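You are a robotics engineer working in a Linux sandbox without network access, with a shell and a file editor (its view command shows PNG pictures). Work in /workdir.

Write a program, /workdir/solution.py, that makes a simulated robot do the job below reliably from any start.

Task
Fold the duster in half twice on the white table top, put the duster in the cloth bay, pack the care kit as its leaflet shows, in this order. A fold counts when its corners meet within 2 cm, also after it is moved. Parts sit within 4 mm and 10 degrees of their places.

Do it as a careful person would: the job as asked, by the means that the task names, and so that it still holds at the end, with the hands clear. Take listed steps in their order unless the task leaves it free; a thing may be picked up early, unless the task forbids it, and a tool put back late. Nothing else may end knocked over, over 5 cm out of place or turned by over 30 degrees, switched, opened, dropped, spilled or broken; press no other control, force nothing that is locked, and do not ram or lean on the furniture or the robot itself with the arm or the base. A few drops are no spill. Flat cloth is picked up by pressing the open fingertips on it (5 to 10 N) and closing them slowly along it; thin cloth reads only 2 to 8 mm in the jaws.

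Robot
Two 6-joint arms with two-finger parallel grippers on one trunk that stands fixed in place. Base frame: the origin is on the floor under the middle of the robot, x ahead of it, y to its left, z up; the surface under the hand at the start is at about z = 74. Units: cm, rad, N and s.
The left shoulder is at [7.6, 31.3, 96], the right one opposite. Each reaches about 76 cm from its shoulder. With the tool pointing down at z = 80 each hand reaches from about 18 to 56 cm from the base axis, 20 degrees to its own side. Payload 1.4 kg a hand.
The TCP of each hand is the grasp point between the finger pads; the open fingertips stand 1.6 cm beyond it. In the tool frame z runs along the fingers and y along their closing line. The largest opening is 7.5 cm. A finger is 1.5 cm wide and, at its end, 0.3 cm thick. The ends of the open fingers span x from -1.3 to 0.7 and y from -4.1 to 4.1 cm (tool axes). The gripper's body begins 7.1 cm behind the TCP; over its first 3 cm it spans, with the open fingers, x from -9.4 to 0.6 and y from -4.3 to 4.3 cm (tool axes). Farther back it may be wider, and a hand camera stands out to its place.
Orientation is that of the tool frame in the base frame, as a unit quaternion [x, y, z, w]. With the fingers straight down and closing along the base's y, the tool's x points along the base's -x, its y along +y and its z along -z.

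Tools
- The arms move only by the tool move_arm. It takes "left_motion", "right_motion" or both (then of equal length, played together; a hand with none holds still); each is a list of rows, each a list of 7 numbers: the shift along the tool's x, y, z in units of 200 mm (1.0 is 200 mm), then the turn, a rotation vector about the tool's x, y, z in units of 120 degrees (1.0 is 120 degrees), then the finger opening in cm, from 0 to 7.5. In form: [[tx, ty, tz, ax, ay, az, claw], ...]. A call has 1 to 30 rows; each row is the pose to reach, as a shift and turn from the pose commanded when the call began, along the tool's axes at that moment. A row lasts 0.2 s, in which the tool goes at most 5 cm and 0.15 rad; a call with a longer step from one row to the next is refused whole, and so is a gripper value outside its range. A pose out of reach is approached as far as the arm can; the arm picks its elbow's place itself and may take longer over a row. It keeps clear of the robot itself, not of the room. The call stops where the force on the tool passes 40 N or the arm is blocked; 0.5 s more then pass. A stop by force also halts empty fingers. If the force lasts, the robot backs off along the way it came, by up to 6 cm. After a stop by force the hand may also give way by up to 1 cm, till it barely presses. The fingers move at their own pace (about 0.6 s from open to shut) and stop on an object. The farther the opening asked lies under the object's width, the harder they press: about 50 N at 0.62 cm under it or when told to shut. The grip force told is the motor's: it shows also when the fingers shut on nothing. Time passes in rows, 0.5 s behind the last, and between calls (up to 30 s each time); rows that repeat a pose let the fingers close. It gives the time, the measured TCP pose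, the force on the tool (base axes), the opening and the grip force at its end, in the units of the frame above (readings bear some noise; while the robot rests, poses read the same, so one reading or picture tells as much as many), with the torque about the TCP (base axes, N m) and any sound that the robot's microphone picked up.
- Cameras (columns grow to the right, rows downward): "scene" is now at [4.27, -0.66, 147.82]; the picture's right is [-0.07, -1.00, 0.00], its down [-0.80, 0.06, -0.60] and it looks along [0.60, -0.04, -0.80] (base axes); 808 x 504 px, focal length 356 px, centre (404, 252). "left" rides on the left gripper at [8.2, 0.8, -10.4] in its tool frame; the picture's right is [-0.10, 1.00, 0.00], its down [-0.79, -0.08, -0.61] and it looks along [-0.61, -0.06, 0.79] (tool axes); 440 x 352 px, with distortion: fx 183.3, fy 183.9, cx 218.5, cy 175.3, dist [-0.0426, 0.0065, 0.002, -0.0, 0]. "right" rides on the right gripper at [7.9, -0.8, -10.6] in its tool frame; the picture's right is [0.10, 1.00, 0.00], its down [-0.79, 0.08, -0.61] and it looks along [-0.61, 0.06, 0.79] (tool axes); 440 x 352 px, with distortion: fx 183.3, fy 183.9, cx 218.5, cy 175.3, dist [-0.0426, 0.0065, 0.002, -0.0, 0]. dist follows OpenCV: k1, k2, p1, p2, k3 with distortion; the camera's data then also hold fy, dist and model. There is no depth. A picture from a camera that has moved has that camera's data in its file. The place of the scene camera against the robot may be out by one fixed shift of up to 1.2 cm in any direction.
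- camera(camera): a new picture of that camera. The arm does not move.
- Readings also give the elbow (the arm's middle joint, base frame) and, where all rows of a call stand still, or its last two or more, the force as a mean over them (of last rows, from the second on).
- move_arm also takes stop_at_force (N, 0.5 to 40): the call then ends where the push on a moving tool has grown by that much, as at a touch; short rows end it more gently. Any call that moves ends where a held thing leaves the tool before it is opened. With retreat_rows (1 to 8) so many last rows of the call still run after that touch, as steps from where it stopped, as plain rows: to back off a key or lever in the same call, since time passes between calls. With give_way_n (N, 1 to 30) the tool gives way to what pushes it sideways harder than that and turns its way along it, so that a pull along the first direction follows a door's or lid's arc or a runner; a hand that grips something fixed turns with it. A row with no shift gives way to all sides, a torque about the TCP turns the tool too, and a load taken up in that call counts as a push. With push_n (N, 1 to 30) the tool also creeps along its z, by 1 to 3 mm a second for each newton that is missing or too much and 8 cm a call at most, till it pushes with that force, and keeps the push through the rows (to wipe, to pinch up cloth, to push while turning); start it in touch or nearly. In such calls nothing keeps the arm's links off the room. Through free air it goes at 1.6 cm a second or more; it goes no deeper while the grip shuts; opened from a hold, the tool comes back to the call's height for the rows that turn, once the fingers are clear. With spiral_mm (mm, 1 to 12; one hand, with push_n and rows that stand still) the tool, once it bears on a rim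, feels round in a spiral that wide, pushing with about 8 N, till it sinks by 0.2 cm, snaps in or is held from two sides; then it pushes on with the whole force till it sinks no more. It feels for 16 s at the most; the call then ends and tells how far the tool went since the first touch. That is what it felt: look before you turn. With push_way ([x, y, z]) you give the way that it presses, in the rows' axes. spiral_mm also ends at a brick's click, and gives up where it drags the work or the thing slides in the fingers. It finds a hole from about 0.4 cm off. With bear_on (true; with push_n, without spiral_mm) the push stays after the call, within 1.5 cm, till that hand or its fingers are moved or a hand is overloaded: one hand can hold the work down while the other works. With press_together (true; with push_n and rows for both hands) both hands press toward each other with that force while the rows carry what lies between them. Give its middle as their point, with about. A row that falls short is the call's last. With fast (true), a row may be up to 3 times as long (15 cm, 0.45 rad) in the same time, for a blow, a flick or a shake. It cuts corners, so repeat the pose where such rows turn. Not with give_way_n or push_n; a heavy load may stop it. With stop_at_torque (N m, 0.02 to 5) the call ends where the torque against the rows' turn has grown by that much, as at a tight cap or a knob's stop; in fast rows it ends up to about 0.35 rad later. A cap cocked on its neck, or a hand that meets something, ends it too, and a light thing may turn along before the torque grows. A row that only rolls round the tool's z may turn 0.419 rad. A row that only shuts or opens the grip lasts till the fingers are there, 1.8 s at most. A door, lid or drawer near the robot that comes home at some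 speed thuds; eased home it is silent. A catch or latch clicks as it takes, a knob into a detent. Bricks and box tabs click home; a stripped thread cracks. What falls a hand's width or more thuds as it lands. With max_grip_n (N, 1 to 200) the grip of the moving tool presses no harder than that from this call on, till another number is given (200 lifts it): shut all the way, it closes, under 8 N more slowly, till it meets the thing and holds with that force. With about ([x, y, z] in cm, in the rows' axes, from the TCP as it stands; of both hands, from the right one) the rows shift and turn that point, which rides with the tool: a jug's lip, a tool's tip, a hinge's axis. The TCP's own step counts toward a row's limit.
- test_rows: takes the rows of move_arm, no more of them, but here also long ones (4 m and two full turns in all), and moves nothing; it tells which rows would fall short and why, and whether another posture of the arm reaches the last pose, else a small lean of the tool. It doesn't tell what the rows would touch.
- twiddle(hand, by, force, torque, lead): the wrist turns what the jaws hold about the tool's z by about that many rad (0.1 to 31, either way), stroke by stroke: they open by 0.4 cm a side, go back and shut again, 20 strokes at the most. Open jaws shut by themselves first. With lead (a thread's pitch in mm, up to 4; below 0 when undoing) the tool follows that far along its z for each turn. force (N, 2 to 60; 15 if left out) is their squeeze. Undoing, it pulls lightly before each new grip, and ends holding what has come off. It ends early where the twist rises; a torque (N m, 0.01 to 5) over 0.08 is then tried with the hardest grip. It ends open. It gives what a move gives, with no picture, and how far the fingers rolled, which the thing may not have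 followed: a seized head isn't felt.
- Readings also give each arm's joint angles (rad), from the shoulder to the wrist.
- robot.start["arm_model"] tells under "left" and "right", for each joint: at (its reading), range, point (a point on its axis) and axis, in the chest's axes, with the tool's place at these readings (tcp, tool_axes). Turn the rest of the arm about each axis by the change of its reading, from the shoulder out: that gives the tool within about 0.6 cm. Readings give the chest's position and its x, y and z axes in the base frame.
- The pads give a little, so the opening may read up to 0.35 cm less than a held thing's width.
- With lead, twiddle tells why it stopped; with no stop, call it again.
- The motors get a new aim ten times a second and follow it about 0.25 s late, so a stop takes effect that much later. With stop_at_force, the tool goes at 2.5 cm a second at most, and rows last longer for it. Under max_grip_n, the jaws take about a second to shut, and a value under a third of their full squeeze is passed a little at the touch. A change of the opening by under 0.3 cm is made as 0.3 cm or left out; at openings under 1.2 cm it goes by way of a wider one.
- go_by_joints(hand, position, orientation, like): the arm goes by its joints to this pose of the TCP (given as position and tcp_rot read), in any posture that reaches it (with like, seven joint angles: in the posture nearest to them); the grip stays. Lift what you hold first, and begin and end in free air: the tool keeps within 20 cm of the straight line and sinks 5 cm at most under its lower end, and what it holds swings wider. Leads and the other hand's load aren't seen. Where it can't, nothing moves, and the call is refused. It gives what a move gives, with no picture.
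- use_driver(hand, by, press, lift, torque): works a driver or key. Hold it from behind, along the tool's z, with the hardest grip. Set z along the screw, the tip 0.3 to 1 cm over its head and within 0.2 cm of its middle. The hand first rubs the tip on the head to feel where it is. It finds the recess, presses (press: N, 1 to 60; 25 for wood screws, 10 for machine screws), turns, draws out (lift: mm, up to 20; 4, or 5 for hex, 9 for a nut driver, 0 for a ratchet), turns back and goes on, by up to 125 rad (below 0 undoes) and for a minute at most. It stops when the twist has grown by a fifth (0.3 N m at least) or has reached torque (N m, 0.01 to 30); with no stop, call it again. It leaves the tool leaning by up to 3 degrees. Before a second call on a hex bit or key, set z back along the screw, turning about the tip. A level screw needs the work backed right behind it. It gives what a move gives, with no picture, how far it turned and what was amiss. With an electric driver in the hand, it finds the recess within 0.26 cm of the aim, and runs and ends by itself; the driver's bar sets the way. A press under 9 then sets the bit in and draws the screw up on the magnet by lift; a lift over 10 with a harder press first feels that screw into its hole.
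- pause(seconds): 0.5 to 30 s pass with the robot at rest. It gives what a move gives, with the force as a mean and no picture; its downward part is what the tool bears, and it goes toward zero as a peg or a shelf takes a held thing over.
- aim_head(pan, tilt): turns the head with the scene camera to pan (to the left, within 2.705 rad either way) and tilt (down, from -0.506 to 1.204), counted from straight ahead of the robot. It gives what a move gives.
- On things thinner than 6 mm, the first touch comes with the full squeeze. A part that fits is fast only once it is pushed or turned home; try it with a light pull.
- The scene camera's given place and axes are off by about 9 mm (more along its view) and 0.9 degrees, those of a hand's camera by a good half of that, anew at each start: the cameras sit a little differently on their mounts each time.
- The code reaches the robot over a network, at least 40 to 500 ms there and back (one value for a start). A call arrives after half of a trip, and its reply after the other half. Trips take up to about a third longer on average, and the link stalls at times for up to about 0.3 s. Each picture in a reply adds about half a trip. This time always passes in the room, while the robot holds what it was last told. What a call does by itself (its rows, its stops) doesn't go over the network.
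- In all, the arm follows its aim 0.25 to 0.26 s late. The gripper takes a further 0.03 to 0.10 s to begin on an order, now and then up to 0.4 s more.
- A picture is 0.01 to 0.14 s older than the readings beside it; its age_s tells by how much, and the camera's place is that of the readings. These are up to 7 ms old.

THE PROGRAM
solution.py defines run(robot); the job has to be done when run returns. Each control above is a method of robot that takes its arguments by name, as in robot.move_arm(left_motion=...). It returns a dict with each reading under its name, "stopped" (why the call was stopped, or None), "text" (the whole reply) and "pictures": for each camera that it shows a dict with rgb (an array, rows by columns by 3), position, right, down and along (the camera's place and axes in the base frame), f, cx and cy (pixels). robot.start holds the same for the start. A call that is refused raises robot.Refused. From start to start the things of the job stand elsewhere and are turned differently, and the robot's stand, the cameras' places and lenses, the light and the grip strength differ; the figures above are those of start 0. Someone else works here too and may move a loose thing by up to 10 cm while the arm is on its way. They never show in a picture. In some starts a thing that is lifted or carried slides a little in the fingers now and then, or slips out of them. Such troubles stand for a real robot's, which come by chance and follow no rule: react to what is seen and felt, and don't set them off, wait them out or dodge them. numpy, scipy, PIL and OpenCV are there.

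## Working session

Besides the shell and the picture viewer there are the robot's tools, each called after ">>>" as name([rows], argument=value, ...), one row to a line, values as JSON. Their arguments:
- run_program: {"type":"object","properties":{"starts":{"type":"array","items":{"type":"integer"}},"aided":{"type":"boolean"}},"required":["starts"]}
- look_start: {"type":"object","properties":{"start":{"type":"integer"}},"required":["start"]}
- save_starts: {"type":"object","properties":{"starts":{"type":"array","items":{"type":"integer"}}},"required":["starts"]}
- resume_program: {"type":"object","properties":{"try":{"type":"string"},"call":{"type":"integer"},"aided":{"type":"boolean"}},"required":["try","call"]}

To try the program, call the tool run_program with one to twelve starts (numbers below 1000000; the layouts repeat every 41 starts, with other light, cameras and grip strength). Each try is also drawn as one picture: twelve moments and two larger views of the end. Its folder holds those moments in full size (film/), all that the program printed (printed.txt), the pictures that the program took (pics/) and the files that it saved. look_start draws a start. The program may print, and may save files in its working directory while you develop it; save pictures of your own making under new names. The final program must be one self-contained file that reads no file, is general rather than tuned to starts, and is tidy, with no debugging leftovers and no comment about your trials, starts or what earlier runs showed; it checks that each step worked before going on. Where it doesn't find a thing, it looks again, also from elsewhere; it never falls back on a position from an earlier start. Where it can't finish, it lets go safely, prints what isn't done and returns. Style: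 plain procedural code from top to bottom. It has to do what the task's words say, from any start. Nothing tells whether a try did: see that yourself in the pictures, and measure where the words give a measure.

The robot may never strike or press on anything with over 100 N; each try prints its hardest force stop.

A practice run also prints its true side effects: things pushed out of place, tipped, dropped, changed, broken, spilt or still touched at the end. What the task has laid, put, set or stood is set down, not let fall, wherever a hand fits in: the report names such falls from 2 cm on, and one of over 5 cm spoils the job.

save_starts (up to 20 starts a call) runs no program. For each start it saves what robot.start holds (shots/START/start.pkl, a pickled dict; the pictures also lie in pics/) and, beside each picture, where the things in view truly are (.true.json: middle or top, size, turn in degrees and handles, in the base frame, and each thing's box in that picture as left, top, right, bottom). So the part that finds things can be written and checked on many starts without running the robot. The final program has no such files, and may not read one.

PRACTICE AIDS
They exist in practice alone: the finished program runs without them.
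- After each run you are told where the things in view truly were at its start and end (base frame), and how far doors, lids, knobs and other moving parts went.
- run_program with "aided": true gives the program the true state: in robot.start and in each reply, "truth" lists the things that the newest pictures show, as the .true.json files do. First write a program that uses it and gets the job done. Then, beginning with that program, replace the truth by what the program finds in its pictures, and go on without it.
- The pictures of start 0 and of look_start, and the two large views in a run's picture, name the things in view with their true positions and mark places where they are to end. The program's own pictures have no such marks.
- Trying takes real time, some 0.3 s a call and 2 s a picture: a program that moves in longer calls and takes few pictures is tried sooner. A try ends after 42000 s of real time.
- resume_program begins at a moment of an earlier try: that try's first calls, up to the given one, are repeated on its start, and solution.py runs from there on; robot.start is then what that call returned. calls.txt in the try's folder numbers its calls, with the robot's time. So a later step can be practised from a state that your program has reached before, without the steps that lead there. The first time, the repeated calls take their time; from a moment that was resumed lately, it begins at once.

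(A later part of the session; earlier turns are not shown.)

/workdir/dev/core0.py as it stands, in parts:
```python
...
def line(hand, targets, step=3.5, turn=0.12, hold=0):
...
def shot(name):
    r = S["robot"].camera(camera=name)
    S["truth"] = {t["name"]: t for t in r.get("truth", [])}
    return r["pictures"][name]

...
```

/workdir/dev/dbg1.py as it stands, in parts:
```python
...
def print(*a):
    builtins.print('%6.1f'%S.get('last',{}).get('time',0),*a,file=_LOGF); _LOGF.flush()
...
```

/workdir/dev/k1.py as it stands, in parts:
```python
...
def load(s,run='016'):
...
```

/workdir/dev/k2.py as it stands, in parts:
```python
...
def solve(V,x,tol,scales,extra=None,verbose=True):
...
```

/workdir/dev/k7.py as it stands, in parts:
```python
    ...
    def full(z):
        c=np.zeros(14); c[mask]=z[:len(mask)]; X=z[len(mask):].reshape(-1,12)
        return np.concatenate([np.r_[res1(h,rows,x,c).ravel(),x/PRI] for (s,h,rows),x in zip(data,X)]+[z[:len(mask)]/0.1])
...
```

```bash
cd /workdir/dev
cat > a_core.py <<'E'
"""Folds the duster twice, puts it in the cloth bay and packs the care kit."""
import math

import cv2
import numpy as np
from scipy.spatial.transform import Rotation

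# Lengths are in cm and angles in rad. Poses are (position, axes) in the base frame, corrected by the calibration.
TABLE_Z = 74.0
OPEN = 7.5
UP = np.array([0.0, 0.0, 1.0])
SIDE = {"left": 1.0, "right": -1.0}
TIP = np.array([0.0, 0.0, 1.6])
FINGERS_DOWN = np.diag([-1.0, 1.0, -1.0])

# The arms' build: a yaw joint on a column, three pitch joints, a side joint and a roll joint.
BASE = {"left": np.array([6.0, 30.0, 96.0]), "right": np.array([6.0, -30.0, 96.0])}
WRIST_IN_TOOL = np.array([-4.4, 0.0, -16.64])
UPPER, FORE, WRIST_LINK, SHOULDER_OUT, FORE_BEND = 26.4, 25.22, 7.39, 2.0, 0.2404
LOW = np.array([-2.58, -1.53, 0.55, -1.535, -1.535, -2.059])
HIGH = np.array([2.58, 2.05, 3.054, 1.535, 1.535, 2.059])

S = {}


class Failed(Exception):
    """A step could not be done."""


# ---------------------------------------------------------------- geometry

def rot(v):
    return cv2.Rodrigues(np.array(v, float))[0]


def rotvec(m):
    return Rotation.from_matrix(m).as_rotvec()


def norm(v):
    return float(np.linalg.norm(v))


def unit(v):
    v = np.asarray(v, float)
    return v / (np.linalg.norm(v, axis=-1, keepdims=True) + 1e-12)


def wrap(angle, period=2 * math.pi):
    return (angle + period / 2) % period - period / 2


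def at(xy, z):
    return np.array([xy[0], xy[1], z], float)


def heading(angle):
    return np.array([math.cos(angle), math.sin(angle)])


def angle_of(v):
    return math.atan2(v[1], v[0])


def left_of(v):
    return np.array([-v[1], v[0]])


def chain(a, b):
    return a[0] + a[1] @ b[0], a[1] @ b[1]


def inverse(a):
    return -a[1].T @ a[0], a[1].T


def nudged(pose, change):
    return pose[0] + change[:3], rot(change[3:6]) @ pose[1]


def robust_fit(errors, x, spread, scales):
    """Finds the x near zero (within about spread) that makes most of the errors small; scales narrow down."""
    x, spread = np.array(x, float), np.asarray(spread, float)
    for scale in scales:
        error = errors(x)
        slope = np.stack([(errors(x + 1e-5 * step) - error) / 1e-5 for step in np.eye(len(x))], 1)
        change = np.zeros(len(x))
        for _ in range(6):
            weighted = slope.T / (scale ** 2 + (error + slope @ change) ** 2)
            change = -np.linalg.solve(weighted @ slope + np.diag(spread ** -2), weighted @ error + x / spread ** 2)
        x += change
    return x


# ---------------------------------------------------------------- the arms' kinematics

def tool(yaw=0.0, pitch=0.0, roll=0.0):
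    """Fingers down, then leaning towards the heading yaw by pitch; they close across that heading."""
    return rot([0, 0, yaw]) @ rot([0, -pitch, 0]) @ rot([roll, 0, 0]) @ FINGERS_DOWN


def bearing(hand, p):
    return angle_of(np.asarray(p, float)[:2] - BASE[hand][:2])


def wrist_axes(angles):
    return rot([0, angles[0] - math.pi, 0]) @ rot([angles[1], 0, 0]) @ FINGERS_DOWN @ rot([0, 0, angles[2]])


def wrist_angles(hand, p, R):
    local = rot([0, 0, -bearing(hand, p + R @ WRIST_IN_TOOL)]) @ R
    z = local[:, 2]
    link = unit([z[0], 0, z[2]])
    x = np.array([link[2], 0, -link[0]])
    return np.array([math.atan2(link[0], link[2]) % (2 * math.pi), math.asin(np.clip(z[1], -1, 1)),
                     math.atan2(np.cross(x, local[:, 0]) @ z, x @ local[:, 0])])


def wrist_pose(hand, p, angles):
    local = wrist_axes(angles)
    across = -(local @ WRIST_IN_TOOL)[1] / max(norm((p - BASE[hand])[:2]), 1e-6)
    return rot([0, 0, bearing(hand, p) - math.asin(np.clip(across, -1, 1))]) @ local


def joints_for(hand, p, R):
    w = p + R @ WRIST_IN_TOOL - BASE[hand]
    aim, side, roll = wrist_angles(hand, p, R)
    out = norm(w[:2]) - WRIST_LINK * math.sin(aim) - SHOULDER_OUT
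    high = w[2] - WRIST_LINK * math.cos(aim)
    bend = math.acos(np.clip((out ** 2 + high ** 2 - UPPER ** 2 - FORE ** 2) / (2 * UPPER * FORE), -1, 1))
    shoulder = math.atan2(out, high) - math.atan2(FORE * math.sin(bend), UPPER + FORE * math.cos(bend))
    elbow = bend + FORE_BEND
    return np.array([angle_of(w), shoulder, elbow, wrap(aim - shoulder - elbow), side, roll])


def pose_for(hand, q):
    links = ((UPPER, q[1]), (FORE, q[1] + q[2] - FORE_BEND), (WRIST_LINK, q[1] + q[2] + q[3]))
    wrist = [SHOULDER_OUT + sum(size * math.sin(a) for size, a in links), 0,
             sum(size * math.cos(a) for size, a in links)]
    turn = rot([0, 0, q[0]])
    R = turn @ wrist_axes([q[1] + q[2] + q[3], q[4], q[5]])
    return BASE[hand] + turn @ wrist - R @ WRIST_IN_TOOL, R


def true_pose(hand, read):
    """Where the tool really is when the motors read this pose."""
    fix = S["fix"][hand]
    return chain(chain(fix["base"], pose_for(hand, joints_for(hand, *read) + fix["joints"])), fix["tool"])


def motor_joints(hand, p, R):
    fix = S["fix"][hand]
    return joints_for(hand, *chain(chain(inverse(fix["base"]), (p, R)), inverse(fix["tool"]))) - fix["joints"]


def margin(hand, p, R):
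    """How far the nearest joint is from its limit at this pose; below zero it is out of reach."""
    q = motor_joints(hand, p, R)
    return float(min((q - LOW).min(), (HIGH - q).min()))


# ---------------------------------------------------------------- moving

def note(reply):
    S["last"] = reply
    for hand in SIDE:
        S["read"][hand] = (np.array(reply[hand + "_position"], float),
                           Rotation.from_quat(reply[hand + "_tcp_rot"]).as_matrix())
        S["pose"][hand] = true_pose(hand, S["read"][hand])
    return reply


def resync(*hands):
    """Takes the pose that a hand has reached as the one commanded."""
    for hand in hands:
        S["sent"][hand], S["aim"][hand] = S["read"][hand], S["pose"][hand]


def gap(hand):
    return S["last"][hand + "_finger_gap"]


def play(frames, **options):
    """Runs rows given as {hand: (position, axes, opening)}; tells whether all of them ran in full."""
    for first in range(0, len(frames), 30):
        chunk = frames[first:first + 30]
        motions, sent = {}, {}
        for hand in chunk[0]:
            motions[hand + "_motion"] = []
            for p, R, opening in (frame[hand] for frame in chunk):
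                sent[hand] = pose_for(hand, motor_joints(hand, p, R))
                shift, turn = chain(inverse(S["sent"][hand]), sent[hand])
                motions[hand + "_motion"].append(
                    [float(v) for v in (*shift / 20, *rotvec(turn) / math.radians(120), opening)])
        reply = note(S["robot"].move_arm(**motions, **options))
        whole = not reply["stopped"]
        for hand, (p, R, opening) in chunk[-1].items():
            short = hand + " hand out of reach" in reply["text"]
            whole = whole and not short
            S["grip"][hand], S["sent"][hand], S["aim"][hand] = opening, sent[hand], (p, R)
            if reply["stopped"] or short or "push_n" in options:
                resync(hand)
        if not whole:
            print("   PLAY", reply["stopped"], [l for l in reply["text"].split("\n") if "out of reach" in l])  # DEV
            return False
    return True


def rows_through(frames, step=4.6):
    """Fills in rows between frames so that no hand passes the limits of a row."""
    last = {hand: S["aim"][hand] for hand in frames[0]}
    rows = []
    for frame in frames:
        turns = {hand: rotvec(last[hand][1].T @ frame[hand][1]) for hand in frame}
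        count = max(1, *(math.ceil(max(norm(frame[hand][0] - last[hand][0]) / step, norm(turns[hand]) / 0.135))
                         for hand in frame))
        for share in np.arange(1, count + 1) / count:
            rows.append({hand: (last[hand][0] + (p - last[hand][0]) * share,
                                last[hand][1] @ rot(turns[hand] * share), opening)
                         for hand, (p, _, opening) in frame.items()})
        last = {hand: frame[hand][:2] for hand in frame}
    return rows


def reachable_pose(hand, p, angles):
    """The pose with these wrist angles, the fingers leaning outwards as much as the reach needs."""
    for lean in np.arange(0, 1.5, 0.02):
        R = wrist_pose(hand, p, angles - [lean, 0, 0])
        if margin(hand, p, R) > 0.02:
            return R
    return wrist_pose(hand, p, angles)


def travel(ways, step=4.0, **options):
    """Takes each hand through its list of (position, axes); the hands pass their way points together."""
    last = {hand: (S["aim"][hand][0], wrist_angles(hand, *S["aim"][hand])) for hand in ways}
    frames = []
    for goals in zip(*ways.values()):
        goals = {hand: (p, wrist_angles(hand, p, R)) for hand, (p, R) in zip(ways, goals)}
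        count = max(1, *(math.ceil(max(norm(p - last[hand][0]) / step, np.abs(a - last[hand][1]).max() / 0.115))
                         for hand, (p, a) in goals.items()))
        for share in np.arange(1, count + 1) / count:
            frame = {}
            for hand, (p, angles) in goals.items():
                p0, angles0 = last[hand]
                between = p0 + (p - p0) * share
                frame[hand] = (between, reachable_pose(hand, between, angles0 + (angles - angles0) * share),
                               S["grip"][hand])
            frames.append(frame)
        last = goals
    return play(rows_through(frames), **options)


def straight(hand, p, R=None, step=3.0, rest=0, **options):
    """Moves in a straight line without changing the lean for the sake of reach."""
    frame = {hand: (np.asarray(p, float), S["aim"][hand][1] if R is None else R, S["grip"][hand])}
    return play(rows_through([frame], step) + [frame] * rest, **options)


def set_grip(hands, openings, **options):
    return play([{hand: (*S["aim"][hand], opening) for hand in hands} for opening in openings], **options)


def park(*hands):
    """Lifts the hands and takes them to the sides, out of the scene camera's way."""
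    ways = {}
    for hand in hands:
        p, R = S["aim"][hand]
        ways[hand] = [(at(p, max(p[2], 94.0)), R),
                      (np.array([22.0, 52.0 * SIDE[hand], 100.0]), tool(0.9 * SIDE[hand], 0.1))]
    travel(ways)


# ---------------------------------------------------------------- cameras

def camera_of(shot):
    axes = np.array([shot["right"], shot["down"], shot["along"]], float).T
    return {"pose": (np.array(shot["position"], float), Rotation.from_matrix(axes).as_matrix()),
            "f": np.array([shot["f"], shot.get("fy", shot["f"])], float),
            "c": np.array([shot["cx"], shot["cy"]], float),
            "dist": np.array(shot.get("dist", np.zeros(5)), float), "rgb": np.asarray(shot["rgb"], np.uint8)}


def raw_picture(name):
    reply = S["robot"].camera(camera=name)
    S["truth"] = {t["name"]: t for t in reply.get("truth", [])}  # DEV
    return dict(camera_of(reply["pictures"][name]), name=name, gap=gap(name) if name in SIDE else None)


def calibrated(cam):
    """The same picture with the camera's true pose; of a hand's camera also with the tool's pose at that moment."""
    fix = S["fix"][cam["name"]]
    if cam["name"] == "scene":
        return dict(cam, pose=nudged(cam["pose"], fix))
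    held_at = true_pose(cam["name"], chain(cam["pose"], inverse(fix["told mount"])))
    return dict(cam, pose=chain(held_at, fix["mount"]), tool=held_at)


def picture(name):
    return calibrated(raw_picture(name))


def distort(xy, k):
    x, y = xy[..., 0], xy[..., 1]
    r2 = np.minimum(x * x + y * y, 3.5)
    radial = 1 + r2 * (k[0] + r2 * (k[1] + r2 * k[4]))
    return np.stack([x * radial + 2 * k[2] * x * y + k[3] * (r2 + 2 * x * x),
                     y * radial + k[2] * (r2 + 2 * y * y) + 2 * k[3] * x * y], -1)


def project(cam, points):
    q = (np.asarray(points, float) - cam["pose"][0]) @ cam["pose"][1]
    return distort(q[..., :2] / np.maximum(q[..., 2:], 0.01), cam["dist"]) * cam["f"] + cam["c"]


def sights(cam, pixels):
    """The unit rays through these pixels in the camera's own axes."""
    seen = (np.asarray(pixels, float) - cam["c"]) / cam["f"]
    xy = seen.copy()
    for _ in range(8):
        xy += seen - distort(xy, cam["dist"])
    return unit(np.concatenate([xy, np.ones_like(xy[..., :1])], -1))


def on_plane(cam, pixels, z):
    p, R = cam["pose"]
    rays = sights(cam, pixels) @ R.T
    return p + rays * ((z - p[2]) / np.minimum(rays[..., 2], -1e-3))[..., None]


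def sample(image, pixels, outside=None):
    """The image's values at these pixels; beyond its border outside, or else the border's."""
    pixels = np.clip(pixels, -1e4, 1e4).astype(np.float32)
    flat = pixels.reshape(-1, 2)
    padded = np.zeros((-(-len(flat) // 256) * 256, 2), np.float32)
    padded[:len(flat)] = flat
    border = cv2.BORDER_REPLICATE if outside is None else cv2.BORDER_CONSTANT
    values = cv2.remap(image, padded.reshape(-1, 256, 2), None, cv2.INTER_LINEAR, borderMode=border,
                       borderValue=[outside or 0] * 4)
    return values.reshape(-1, *image.shape[2:])[:len(flat)].reshape(pixels.shape[:-1] + image.shape[2:])
E
cat > b_cal.py <<'E'


# ---------------------------------------------------------------- calibration

# Poses of the left hand (x, y, z, yaw, pitch, roll) from which it surveys the room; the right hand mirrors them.
SURVEY = [(26, 38, 95, 0.3, 0.0, 0.0), (38, 34, 93, -0.5, 0.15, 0.25), (47, 30, 95, 0.1, 0.55, 0.0),
          (30, 24, 94, 0.6, 0.0, 0.0), (25, 22, 99, -0.3, 0.2, -0.3), (45, 12, 94, -0.45, 0.5, 0.25),
          (32, 10, 94, -1.2, 0.05, 0.0), (34, 8, 93, 0.1, 0.1, -0.25)]
FINGER_POINTS = np.array([[0.72, 3.86, 1.38], [0.72, -3.86, 1.38]])
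NO_CHANGE = (np.zeros(3), np.eye(3))


def gripper_silhouette(views):
    """What stays dark in all of a hand's pictures is its own gripper. Gives that mask and the fingertips' pixels."""
    brightest = np.max([view["rgb"].max(2) for view in views], 0)
    fine = cv2.resize(brightest, None, fx=4, fy=4, interpolation=cv2.INTER_CUBIC)
    tips = []
    for guess in project(dict(views[0], pose=S["fix"][views[0]["name"]]["told mount"]), FINGER_POINTS):
        corner = ((guess + 0.5) * 4).astype(int) - 80
        patch = fine[corner[1]:corner[1] + 190, corner[0]:corner[0] + 160]
        level = (np.percentile(patch, 5) + np.median(patch[:40])) / 2
        _, labels, stats, _ = cv2.connectedComponentsWithStats((patch < level).astype(np.uint8))
        rows, columns = np.nonzero(labels == 1 + np.argmax(stats[1:, cv2.CC_STAT_AREA]))
        tips.append((corner + [columns[rows < rows.min() + 4].mean() + 0.5, rows.min()]) / 4 - 0.5)
    return (brightest < level).astype(np.uint8), np.array(tips)


def features(cam, hidden):
    """The picture's key points as rays with descriptors, and its straight edges as normals of their planes."""
    grey = cv2.cvtColor(cam["rgb"], cv2.COLOR_RGB2GRAY)
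    free = 1 - cv2.dilate(hidden, np.ones((15, 15), np.uint8))
    points, marks = cv2.SIFT_create(1500, contrastThreshold=0.015).detectAndCompute(
        np.uint8(np.sqrt(grey / 255) * 255), free)
    ends = cv2.createLineSegmentDetector().detect(grey)[0].reshape(-1, 2, 2)
    ends = ends[(np.linalg.norm(ends[:, 0] - ends[:, 1], axis=1) > 25) & (sample(free, ends.mean(1)) > 0)]
    return {"rays": sights(cam, np.array([point.pt for point in points]) - 0.25),
            "marks": np.sqrt(marks / marks.sum(1, keepdims=True)),
            "edges": unit(np.cross(sights(cam, ends[:, 0]), sights(cam, ends[:, 1])))}


def matching_rays(a, b, pose_a, pose_b, slack):
    """Pairs of key points that look alike and whose rays meet within slack."""
    rays_a, rays_b, base = a["rays"] @ pose_a[1].T, b["rays"] @ pose_b[1].T, unit(pose_b[0] - pose_a[0])
    meet = (np.abs(unit(np.cross(base, rays_a)) @ rays_b.T) < slack) & \
           ((rays_a @ base)[:, None] > rays_b @ base - slack)
    alike = np.where(meet, a["marks"] @ b["marks"].T, 0)
    i, j = np.arange(len(alike)), alike.argmax(1)
    best, mutual = alike[i, j], alike.argmax(0)[j] == i
    alike[i, j] = 0
    good = mutual & (best > 0.88) & (1 - best < 0.62 * (1 - alike.max(1)))
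    return np.stack([a["rays"][i[good]], b["rays"][j[good]]], 1)


def arm_fix(hand, change, lean):
    """Joint offsets, the column's shift and lean, and the tool's offset on the wrist, from 15 and 2 numbers."""
    tilt = rot([*lean, 0])
    return {"joints": change[:6], "base": (BASE[hand] - tilt @ BASE[hand] + change[6:9], tilt),
            "tool": nudged(NO_CHANGE, change[9:15])}


def fit_calibration(views):
    """Adjusts the arms and the scene camera till all pictures agree and the room's edges are plumb and level."""
    arm = [0.012, 0.012, 0.01, 0.03, 0.03, 0.04, 0.8, 0.25, 0.2, 0.3, 0.3, 0.3, 0.006, 0.006, 0.006]
    backlash = [0.0025, 0.0008, 0.0008, 0.0014, 0.002, 0.002]
    spread = np.array(2 * arm + [0.015] * 2 + [1.0] * 3 + [0.02] * 3 + len(views) * backlash)
    found = [features(view, S["own gripper"].get(view["name"], 0 * view["rgb"][..., 0])) for view in views]
    joints = [view["name"] in SIDE and joints_for(
        view["name"], *chain(view["pose"], inverse(S["fix"][view["name"]]["told mount"]))) for view in views]

    def fixes(x):
        return {"left": arm_fix("left", x[:15], x[30:32]), "right": arm_fix("right", x[15:30], x[30:32])}

    def poses(x):
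        result, fix = [], fixes(x)
        for view, q, play_now in zip(views, joints, x[38:].reshape(-1, 6)):
            name = view["name"]
            if name == "scene":
                result.append(nudged(view["pose"], x[32:38]))
            else:
                wrist = chain(fix[name]["base"], pose_for(name, q + fix[name]["joints"] + play_now))
                result.append(chain(chain(wrist, fix[name]["tool"]), S["fix"][name]["mount"]))
        return result

    def errors(x):
        p, R = (np.array(part) for part in zip(*poses(x)))
        a, b = np.einsum("nkij,nkj->kni", R[pairs], rays)
        base = p[pairs[:, 1]] - p[pairs[:, 0]]
        miss = (np.cross(base, a) * b).sum(1) / np.linalg.norm(np.hstack([np.cross(base, a), np.cross(base, b)]), axis=1)
        return np.concatenate([miss, (R[edge_view, edge_axis] * edges).sum(1)])

    x = np.zeros(len(spread))
    for slack, edge_slack, scales in ((0.13, 0.0, (0.05, 0.02, 0.008)), (0.03, 0.03, (0.01, 0.005)),
                                      (0.012, 0.012, (0.004, 0.004))):
        now = poses(x)
        matches = {(i, j): matching_rays(found[i], found[j], now[i], now[j], slack)
                   for i in range(len(views)) for j in range(i)}
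        matches = {pair: both for pair, both in matches.items() if len(both) >= 4}
        pairs = np.array([pair for pair, both in matches.items() for _ in both])
        rays = np.vstack(list(matches.values()))
        edge_view = np.concatenate([np.full(len(one["edges"]), i) for i, one in enumerate(found)])
        edges = np.vstack([one["edges"] for one in found])
        off_axis = np.abs(np.vstack([one["edges"] @ pose[1].T for one, pose in zip(found, now)]))
        straight_ones = off_axis.min(1) < edge_slack
        edge_view, edges, edge_axis = edge_view[straight_ones], edges[straight_ones], off_axis.argmin(1)[straight_ones]
        x = robust_fit(errors, x, spread, scales)
    for hand, fix in fixes(x).items():
        S["fix"][hand].update(fix)
    S["fix"]["scene"] = x[32:38]
    S["dev x"] = x  # DEV
    return int((np.abs(errors(x)[:len(pairs)]) < 0.005).sum())


def fit_mount(hand, views, tools):
    """Finds how the camera sits on the gripper from where the fingertips show in its pictures."""
    told = [chain(inverse(held_at), view["pose"]) for view, held_at in zip(views, tools)]
    told = (np.mean([p for p, _ in told], 0), Rotation.from_matrix([R for _, R in told]).mean().as_matrix())
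    S["fix"][hand]["told mount"] = told
    S["own gripper"][hand], tips = gripper_silhouette(views)
    change = robust_fit(lambda x: (project(dict(views[0], pose=nudged(told, x)), FINGER_POINTS) - tips).ravel(),
                        np.zeros(6), [0.4] * 3 + [0.005] * 3, (5, 1, 0.3))
    S["fix"][hand]["mount"] = nudged(told, change)
    S["dev mount " + hand] = change  # DEV


def calibrate():
    """Surveys the room with all three cameras and works out the arms' and cameras' errors. Gives the pictures."""
    S["grip"] = {hand: OPEN for hand in SIDE}
    park("left", "right")
    note(S["robot"].aim_head(pan=0.0, tilt=1.03))
    views, tools = [raw_picture("scene")], {hand: [] for hand in SIDE}
    for both in zip(SURVEY, SURVEY[::-1]):
        travel({hand: [(np.array([x, y * SIDE[hand], z], float), tool(yaw * SIDE[hand], pitch, roll * SIDE[hand]))]
                for hand, (x, y, z, yaw, pitch, roll) in zip(SIDE, both)})
        note(S["robot"].pause(seconds=0.5))
        for hand in SIDE:
            views.append(raw_picture(hand))
            tools[hand].append(S["read"][hand])
    park("left", "right")
    for hand in SIDE:
        fit_mount(hand, [view for view in views if view["name"] == hand], tools[hand])
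    if fit_calibration(views) < 250:
        raise Failed("the cameras' pictures could not be brought to agree")
    note(S["last"])
    for hand in SIDE:
        S["aim"][hand] = true_pose(hand, S["sent"][hand])
    return [calibrated(view) for view in views]


def begin(robot):
    S.clear()
    S.update(robot=robot, read={}, pose={}, sent={}, aim={}, grip={hand: OPEN for hand in SIDE},
             fix={hand: arm_fix(hand, np.zeros(15), np.zeros(2)) for hand in SIDE})
    S["own gripper"] = {}
    note(robot.start)
    resync("left", "right")
E
cat > k11.py <<'E'
exec(open('a_core.py').read()); exec(open('b_cal.py').read())
import pickle,time
np.set_printoptions(suppress=True,precision=2,linewidth=200)
D=pickle.load(open('/tmp/true.pkl','rb'))
def load16(s):
    d=pickle.load(open(f'../runs/016_start{s}/log.pkl','rb')); V=[]
    for l in d['log']:
        c=l['cam']; v=dict(pose=(c['p'],c['R']),f=c['f'],c=c['c'],dist=c['dist'],rgb=c['rgb'],name=l['name'],tag=l['tag'],truth=l['truth'],gap=7.5)
        h=l['name']
        if h!='scene': v['read']=(np.array(l['last'][h+'_position']),Rotation.from_quat(l['last'][h+'_tcp_rot']).as_matrix())
        V.append(v)
    return V,d['start']
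if __name__=='__main__':
  for s in (3,7,12,18,20,22):
    t0=time.time(); V,start=load16(s)
    begin(type('R',(),dict(start=start))); W=[v for v in V if v['tag']=='survey']
    for h in SIDE: fit_mount(h,[v for v in W if v['name']==h],[v['read'] for v in W if v['name']==h])
    n=fit_calibration(W); x=S['dev x']; print(s,n,round(time.time()-t0,1),'lean',np.degrees(x[30:32]),'scene',x[32:35],np.degrees(x[35:38]))
    for h,k in(('left',0),('right',15)):
        E=[]
        for i,v in enumerate([v for v in V if v['tag']!='touch']):
            if v['name']==h:
                p,R=calibrated(v)['pose']; E.append(np.r_[p-D[s]['p'][i],np.degrees(rotvec(R@D[s]['R'][i].T))])
        print('  ',h[0],np.degrees(x[k:k+6]),x[k+6:k+9],x[k+9:k+12],np.degrees(x[k+12:k+15]),'mount',S['dev mount '+h][:3],'\n       err',np.mean(E,0),np.std(E,0))
    print('   touch',[ (calibrated(v)['tool'][0]+calibrated(v)['tool'][1]@TIP)[[0,2]] for v in V if v['tag']=='touch'])
    pickle.dump(({k:S[k] for k in('fix','own gripper')},[calibrated(v) for v in V]),open(f'/tmp/views{s}.pkl','wb'))
E
time python k11.py
```

```text
3 2414 2.2 lean [-0.08 -0.8 ] scene [-0.47  0.66  0.93] [-0.13 -0.67  0.32]
   l [-0.4   0.44 -0.06 -2.9   2.07  0.44] [-0.91  0.08  0.02] [-0.14  0.01 -0.48] [-0.29 -0.1   0.01] mount [0.31 0.31 0.04] 
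       err [ 0.45 -0.03  0.14 -0.01 -0.09  0.02] [0.16 0.18 0.27 0.13 0.28 0.19]
   r [ 0.38  0.51  0.4   1.48 -0.67  5.57] [ 1.21 -0.12 -0.06] [ 0.08  0.1  -0.28] [ 0.03 -0.39  0.12] mount [0.1  0.46 0.56] 
       err [ 0.4   0.26  0.17 -0.11  0.02 -0.03] [0.08 0.1  0.12 0.12 0.15 0.16]
   touch [array([26.34, 74.31]), array([26.26, 74.59]), array([56.66, 74.46])]
7 2775 2.5 lean [ 0.1  -0.56] scene [-1.34 -0.68  1.37] [ 0.17 -1.24 -0.33]
   l [-0.28  0.37  0.09  0.06  1.39 -1.02] [-0.06  0.16 -0.03] [ 0.04 -0.09 -0.26] [ 0.13 -0.2  -0.01] mount [-0.28  0.    0.13] 
       err [-0.19  0.15  0.58  0.22  0.4   0.28] [0.09 0.17 0.11 0.19 0.24 0.14]
   r [ 0.2   0.8   0.15  2.08 -0.3   1.2 ] [ 0.91 -0.11 -0.03] [ 0.07  0.1  -0.28] [ 0.09 -0.06  0.02] mount [0.65 0.14 0.24] 
       err [-0.02  0.01  0.22  0.1   0.16  0.12] [0.09 0.09 0.08 0.13 0.13 0.15]
   touch [array([25.79, 74.3 ]), array([26.24, 74.24]), array([51.09, 74.13])]
12 2951 2.5 lean [-0.02 -0.94] scene [-0.22 -0.32 -0.23] [ 0.08  0.76 -0.05]
   l [ 0.47  0.9  -0.02 -0.74 -1.35 -0.5 ] [0.51 0.17 0.02] [ 0.39 -0.14 -0.74] [ 0.32 -0.37  0.  ] mount [ 0.51  0.1  -0.07] 
       err [ 0.89  0.3  -0.16 -0.13 -0.32 -0.1 ] [0.26 0.14 0.16 0.24 0.24 0.13]
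   r [-0.37  0.82 -0.24 -2.84  1.82  1.17] [-0.37 -0.15 -0.01] [ 0.16  0.03 -0.31] [-0.01 -0.59  0.02] mount [ 0.48  0.2  -0.15] 
       err [ 0.97  0.2   0.06 -0.1   0.15 -0.08] [0.1  0.07 0.12 0.11 0.32 0.19]
   touch [array([26.95, 74.26]), array([26.44, 74.85]), array([57.09, 74.41])]
18 2401 2.4 lean [ 0.07 -0.72] scene [-0.16 -0.16  0.56] [-0.3   0.44  0.14]
   l [ 0.66  0.18  0.11 -0.64 -2.   -2.  ] [-0.05  0.11 -0.  ] [ 0.03  0.05 -0.29] [-0.22 -0.32 -0.05] mount [-0.42  0.37  0.14] 
       err [ 0.33 -0.12  0.35 -0.01  0.14  0.04] [0.12 0.14 0.11 0.15 0.14 0.15]
   r [ 0.04  0.29 -0.04  0.48 -0.3  -2.91] [ 0.15 -0.1  -0.02] [-0.05  0.03 -0.26] [-0.43 -0.02 -0.07] mount [0.39 0.23 0.24] 
       err [ 0.17 -0.31  0.46 -0.02  0.11  0.01] [0.06 0.09 0.08 0.13 0.17 0.17]
   touch [array([37.57, 74.54]), array([37.21, 74.63]), array([71.61, 75.26])]
20 3846 2.6 lean [-0.14 -0.97] scene [ 0.59 -0.91  0.07] [ 0.72 -0.32  0.47]
   l [-0.04  0.96 -0.   -0.23  0.24 -1.9 ] [-0.16  0.06  0.06] [ 0.05  0.01 -0.27] [ 0.43 -0.14 -0.04] mount [ 0.34 -0.1  -0.35] 
       err [ 0.11 -0.    0.42  0.14  0.33 -0.07] [0.05 0.15 0.09 0.14 0.13 0.15]
   r [-0.3   0.69  0.01 -0.13  1.04 -1.57] [-0.22  0.   -0.06] [ 0.02  0.01 -0.29] [ 0.16 -0.33 -0.04] mount [ 0.5  -0.21 -0.4 ] 
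       err [ 0.05 -0.    0.2   0.11  0.31  0.02] [0.06 0.11 0.05 0.14 0.13 0.17]
   touch [array([31.99, 74.33]), array([32.04, 74.36]), array([66.15, 74.87])]
22 2237 2.2 lean [-0.04 -0.81] scene [-0.98  0.51  2.23] [ 0.32 -0.18 -0.51]
   l [-0.73  0.8   0.28  0.98  2.54  0.52] [ 0.76 -0.23 -0.11] [-0.04  0.07 -0.54] [ 0.3 -0.2  0. ] mount [ 0.2  -0.59  0.3 ] 
       err [ 0.44 -0.34  0.62  0.1   0.41  0.16] [0.13 0.2  0.1  0.19 0.17 0.15]
   r [ 0.02  0.19  0.04 -0.64 -0.28  2.2 ] [-0.14  0.2   0.02] [-0.03  0.08 -0.28] [ 0.01 -0.07  0.04] mount [-0.07  0.03  0.18] 
       err [ 0.29  0.3   0.48 -0.03  0.17  0.03] [0.06 0.11 0.09 0.14 0.11 0.17]
   touch [array([27.49, 74.42]), array([28.01, 74.38]), array([61.4 , 75.01])]
real	0m14.952s
user	0m24.370s
sys	0m0.679s
```

```bash
cd /workdir/dev; cat > k12.py <<'E'
exec(open('k11.py').read().split("\nif __"+"name__")[0])
src=open('b_cal.py').read()
def low(pose):
    p,R=pose; return min((p+R@[x,y,z])[2] for x,z in((0.7,1.55),(-0.7,1.6)) for y in(-.6,.6))
for name,rep in (('base',{}),('tight',{'0.2, 0.3, 0.3, 0.3, 0.006':'0.1, 0.05, 0.05, 0.05, 0.006'}),
    ('tight+j23',{'0.2, 0.3, 0.3, 0.3, 0.006':'0.1, 0.05, 0.05, 0.05, 0.006','[0.012, 0.012, 0.01,':'[0.012, 0.012, 0.003,'}),
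    ('tight+play',{'0.2, 0.3, 0.3, 0.3, 0.006':'0.1, 0.05, 0.05, 0.05, 0.006','[0.0025, 0.0008, 0.0008, 0.0014, 0.002, 0.002]':'[0.003, 0.002, 0.002, 0.003, 0.003, 0.003]'})):
    s2=src
    for a,b in rep.items(): assert a in s2; s2=s2.replace(a,b)
    exec(s2); T=[];EE=[];SD=[]
    for s in (3,7,12,18,20,22):
        V,start=load16(s)
        begin(type('R',(),dict(start=start))); W=[v for v in V if v['tag']=='survey']
        for h in SIDE: fit_mount(h,[v for v in W if v['name']==h],[v['read'] for v in W if v['name']==h])
        n=fit_calibration(W)
        for h in SIDE:
            E=[]
            for i,v in enumerate([v for v in V if v['tag']!='touch']):
                if v['name']==h:
                    p,R=calibrated(v)['pose']; E.append(np.r_[p-D[s]['p'][i],np.degrees(rotvec(R@D[s]['R'][i].T))])
            EE.append(np.mean(E,0));SD.append(np.std(E,0))
        T.append([low(calibrated(v)['tool'])-74 for v in V if v['tag']=='touch'])
    print(name,'mean',np.mean(EE,0),'sd',np.std(EE,0),'within',np.mean(SD,0)); print(np.array(T).T)
E
time python k12.py
```

```text
base mean [0.33 0.03 0.3  0.02 0.15 0.03] sd [0.33 0.21 0.22 0.11 0.2  0.1 ] within [0.11 0.13 0.12 0.15 0.18 0.16]
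[[0.29 0.27 0.24 0.54 0.34 0.43]
 [0.53 0.23 0.71 0.63 0.37 0.34]
 [0.39 0.13 0.26 0.76 0.47 0.76]]
tight mean [0.42 0.04 0.06 0.01 0.15 0.03] sd [0.35 0.22 0.26 0.11 0.2  0.1 ] within [0.13 0.14 0.11 0.15 0.19 0.16]
[[ 0.    0.13 -0.06  0.23  0.19  0.16]
 [ 0.16  0.1   0.48  0.24  0.21  0.01]
 [ 0.05  0.03 -0.09  0.48  0.39  0.48]]
tight+j23 mean [0.4  0.04 0.03 0.01 0.15 0.04] sd [0.35 0.21 0.27 0.11 0.2  0.1 ] within [0.13 0.13 0.12 0.15 0.19 0.16]
[[-0.02  0.1  -0.1   0.24  0.16  0.16]
 [ 0.26  0.05  0.4   0.24  0.18  0.01]
 [ 0.03 -0.02 -0.15  0.48  0.36  0.48]]
tight+play mean [0.36 0.01 0.11 0.02 0.16 0.04] sd [0.34 0.2  0.24 0.11 0.19 0.1 ] within [0.13 0.13 0.13 0.15 0.2  0.16]
[[ 0.06  0.11 -0.04  0.39  0.28  0.2 ]
 [ 0.32  0.02  0.63  0.42  0.3   0.08]
 [ 0.24  0.08 -0.03  0.72  0.53  0.59]]
real	0m59.440s
user	1m37.346s
sys	0m1.761s
```

```bash
cd /workdir/dev; sed -i 's/arm = \[0.012, 0.012, 0.01, 0.03, 0.03, 0.04, 0.8, 0.25, 0.2, 0.3, 0.3, 0.3, 0.006, 0.006, 0.006\]/arm = [0.012, 0.012, 0.004, 0.03, 0.03, 0.04, 0.8, 0.25, 0.1] + [0.05] * 3 + [0.006] * 3/' b_cal.py; python k11.py >/dev/null; cat > p1.py <<'E'
exec(open('a_core.py').read())
import pickle
names=['worktop oil bottle','green beeswax tin','touch up pot','cork block','brown filler stick','black filler stick','yellow filler stick','white filler stick']
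rows=[]
for s in (3,7,12,18,20,22):
    _,V=pickle.load(open(f'/tmp/views{s}.pkl','rb')); T={}
    for v in V: T.update(v['truth'])
    row=[]
    for n in names:
        c=np.array(T[n]['centre'])
        best=None
        for v in V:
            if v['name']!='left': continue
            u=project(v,c); d=norm(c-v['pose'][0])
            if 30<u[0]<410 and 25<u[1]<135 and (best is None or d<best[0]): best=(d,v)
        for v in (V[0],best[1] if best else V[0]):
            z=unit(c-v['pose'][0]); x=unit(np.cross(z,UP)); y=np.cross(z,x); g=np.linspace(-1,1,116)*(7.5 if 'bottle' in n else 5.5)
            row.append(sample(v['rgb'],project(v,c+g[None,:,None]*x+g[:,None,None]*y)))
    rows.append(np.hstack(row))
cv2.imwrite('/tmp/m.png',np.vstack(rows)[:,:,::-1])
E
python p1.py
```

```text
(no output)
```

View /tmp/m.png

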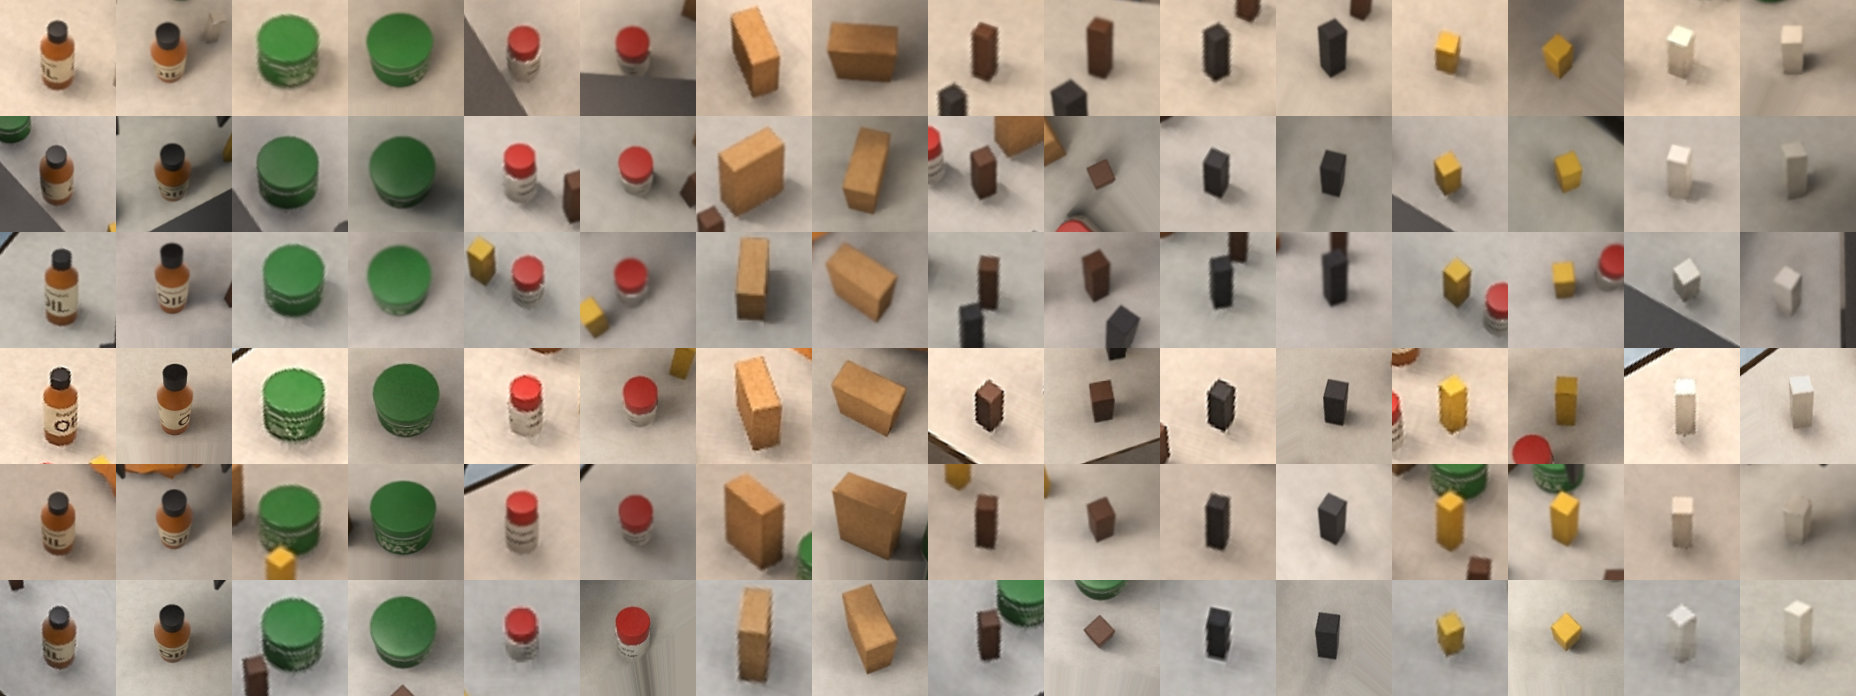

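```bash
cd /workdir/dev; cat > p2.py <<'E'
exec(open('a_core.py').read())
import pickle
np.set_printoptions(suppress=True,precision=2,linewidth=200)
bands={'worktop oil bottle':[('amber',2.2,1.0),('label',2.2,3.5),('amber2',2.2,7.0),('cap',0,11.2)],'green beeswax tin':[('top',0,4.6),('side',2.9,3.9)],'touch up pot':[('top',0,5.8),('side',1.6,5.0),('body',1.6,1)],
 'cork block':[('top',0,7.5),('mid',0,3.7)],'brown filler stick':[('top',0,6),('mid',0,3)],'black filler stick':[('top',0,6),('mid',0,3)],'yellow filler stick':[('top',0,6),('mid',0,3)],'white filler stick':[('top',0,6),('mid',0,3)],'duster':[('x',0,3)]}
acc={}
def tones(v):
    X,Y=np.meshgrid(np.arange(20,75,2.),np.arange(-20,35,2.)); px=sample(v['rgb'],project(v,np.stack([X,Y,0*X+74],-1)),0).reshape(-1,3).astype(float)
    px=px[px.sum(1)>200]; w=np.median(px,0) if len(px)>10 else np.array([170,165,160.])
    lg=np.log((v['rgb']+6.)/(w+6)).astype(np.float32)
    return np.dstack([lg[...,0]-lg[...,1],lg[...,1]-lg[...,2],lg.mean(2)])
for s in (3,7,12,18,20,22):
    F,V=pickle.load(open(f'/tmp/views{s}.pkl','rb')); T={}
    for v in V: T.update(v['truth'])
    for v in V:
        if v['tag']=='touch': continue
        t=tones(v)
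        for n,bs in bands.items():
            c=np.array(T[n]['centre']); d=unit((v['pose'][0]-c)[:2])
            if norm(v['pose'][0]-c)>40 and v['name']!='scene': continue
            for b,r,z in bs:
                u=project(v,at(c[:2]+d*r,74+z))
                if v['name']!='scene' and sample(cv2.dilate(F['own gripper'][v['name']],np.ones((9,9))),u,1): continue
                acc.setdefault((n,b),[]).append(sample(t,u))
for k,a in acc.items(): print(k,len(a),*np.percentile(a,[10,50,90],0).T)
# profiles
ims=[]
for n in list(bands)[:3]:
    L=[]
    for s in (3,7,12,18,20,22):
        F,V=pickle.load(open(f'/tmp/views{s}.pkl','rb')); T={}
        for v in V: T.update(v['truth'])
        c=np.array(T[n]['centre'])
        for v in V:
            if v['name']=='scene' or v['tag']=='touch':continue
            u=project(v,c); d=c-v['pose'][0]
            if 40<u[0]<400 and 30<u[1]<320 and not sample(cv2.dilate(F['own gripper'][v['name']],np.ones((41,41))),u,1): L.append((norm(d)/(norm(d[:2])/norm(d))**3,v,c))
    L.sort(key=lambda a:a[0])
    for _,v,c in L[:2]:
        d=c-v['pose'][0]; x=unit(np.cross(d,UP)); k=36; Z,X=np.meshgrid(87-np.arange(15*k)/k,np.arange(8*k)/k-4,indexing='ij')
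        im=sample(v['rgb'],project(v,at(c,0)+X[...,None]*x+Z[...,None]*UP)).copy()
        for a in range(16): cv2.line(im,(0,a*k),(999,a*k),(0,0,255) if a!=13 else (255,0,0),1); cv2.line(im,(a*k,0),(a*k,999),(0,0,255),1)
        cv2.putText(im,'%.0f deg'%np.degrees(math.atan2(-d[2],norm(d[:2]))),(4,20),0,.6,(255,255,0),2); ims.append(im)
cv2.imwrite('/tmp/m.png',np.hstack(ims)[:,:,::-1])
E
python p2.py
```

```text
('worktop oil bottle', 'amber') 45 [0.01 0.27 0.41] [0.01 0.26 0.48] [-1.35 -0.92 -0.15]
('worktop oil bottle', 'label') 45 [0.03 0.08 0.19] [0.1  0.16 0.27] [-1.27 -0.65 -0.25]
('worktop oil bottle', 'amber2') 44 [0.04 0.07 0.23] [0.12 0.15 0.31] [-0.76 -0.4  -0.18]
('worktop oil bottle', 'cap') 39 [-0.03 -0.01  0.02] [-0.06 -0.04 -0.02] [-1.41 -1.11 -0.95]
('green beeswax tin', 'top') 35 [-0.72 -0.62 -0.49] [0.42 0.53 0.63] [-0.92 -0.73 -0.53]
('green beeswax tin', 'side') 34 [-0.47 -0.29 -0.19] [0.13 0.28 0.49] [-1.35 -0.97 -0.56]
('touch up pot', 'top') 39 [0.69 0.99 1.12] [0.02 0.05 0.11] [-1.03 -0.69 -0.45]
('touch up pot', 'side') 40 [0.04 0.71 0.97] [0.   0.06 0.11] [-1.22 -1.04 -0.47]
('touch up pot', 'body') 42 [-0.01  0.01  0.02] [-0.01  0.03  0.04] [-0.65 -0.5  -0.25]
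('cork block', 'top') 40 [0.2  0.23 0.25] [0.34 0.36 0.38] [-0.52 -0.23 -0.12]
('cork block', 'mid') 42 [0.22 0.26 0.29] [0.36 0.39 0.43] [-0.89 -0.67 -0.24]
('brown filler stick', 'top') 38 [0.23 0.29 0.34] [0.11 0.2  0.25] [-1.28 -0.88 -0.62]
('brown filler stick', 'mid') 41 [0.19 0.29 0.32] [0.13 0.2  0.25] [-1.44 -1.31 -1.09]
('black filler stick', 'top') 42 [-0.02 -0.    0.02] [-0.08 -0.06 -0.03] [-1.3  -1.03 -0.83]
('black filler stick', 'mid') 42 [-0.03  0.01  0.03] [-0.06 -0.01  0.01] [-1.66 -1.48 -1.32]
('yellow filler stick', 'top') 35 [0.08 0.17 0.19] [0.67 0.83 0.95] [-0.55 -0.24 -0.15]
('yellow filler stick', 'mid') 40 [0.15 0.21 0.23] [0.67 0.9  0.98] [-1.04 -0.73 -0.29]
('white filler stick', 'top') 33 [-0.08 -0.01  0.01] [-0.01  0.01  0.02] [-0.02  0.22  0.28]
('white filler stick', 'mid') 36 [-0.    0.01  0.03] [0.03 0.05 0.07] [-0.59 -0.25 -0.12]
('duster', 'x') 42 [0.37 0.43 0.46] [0.5  0.77 0.91] [-0.95 -0.64 -0.45]
```

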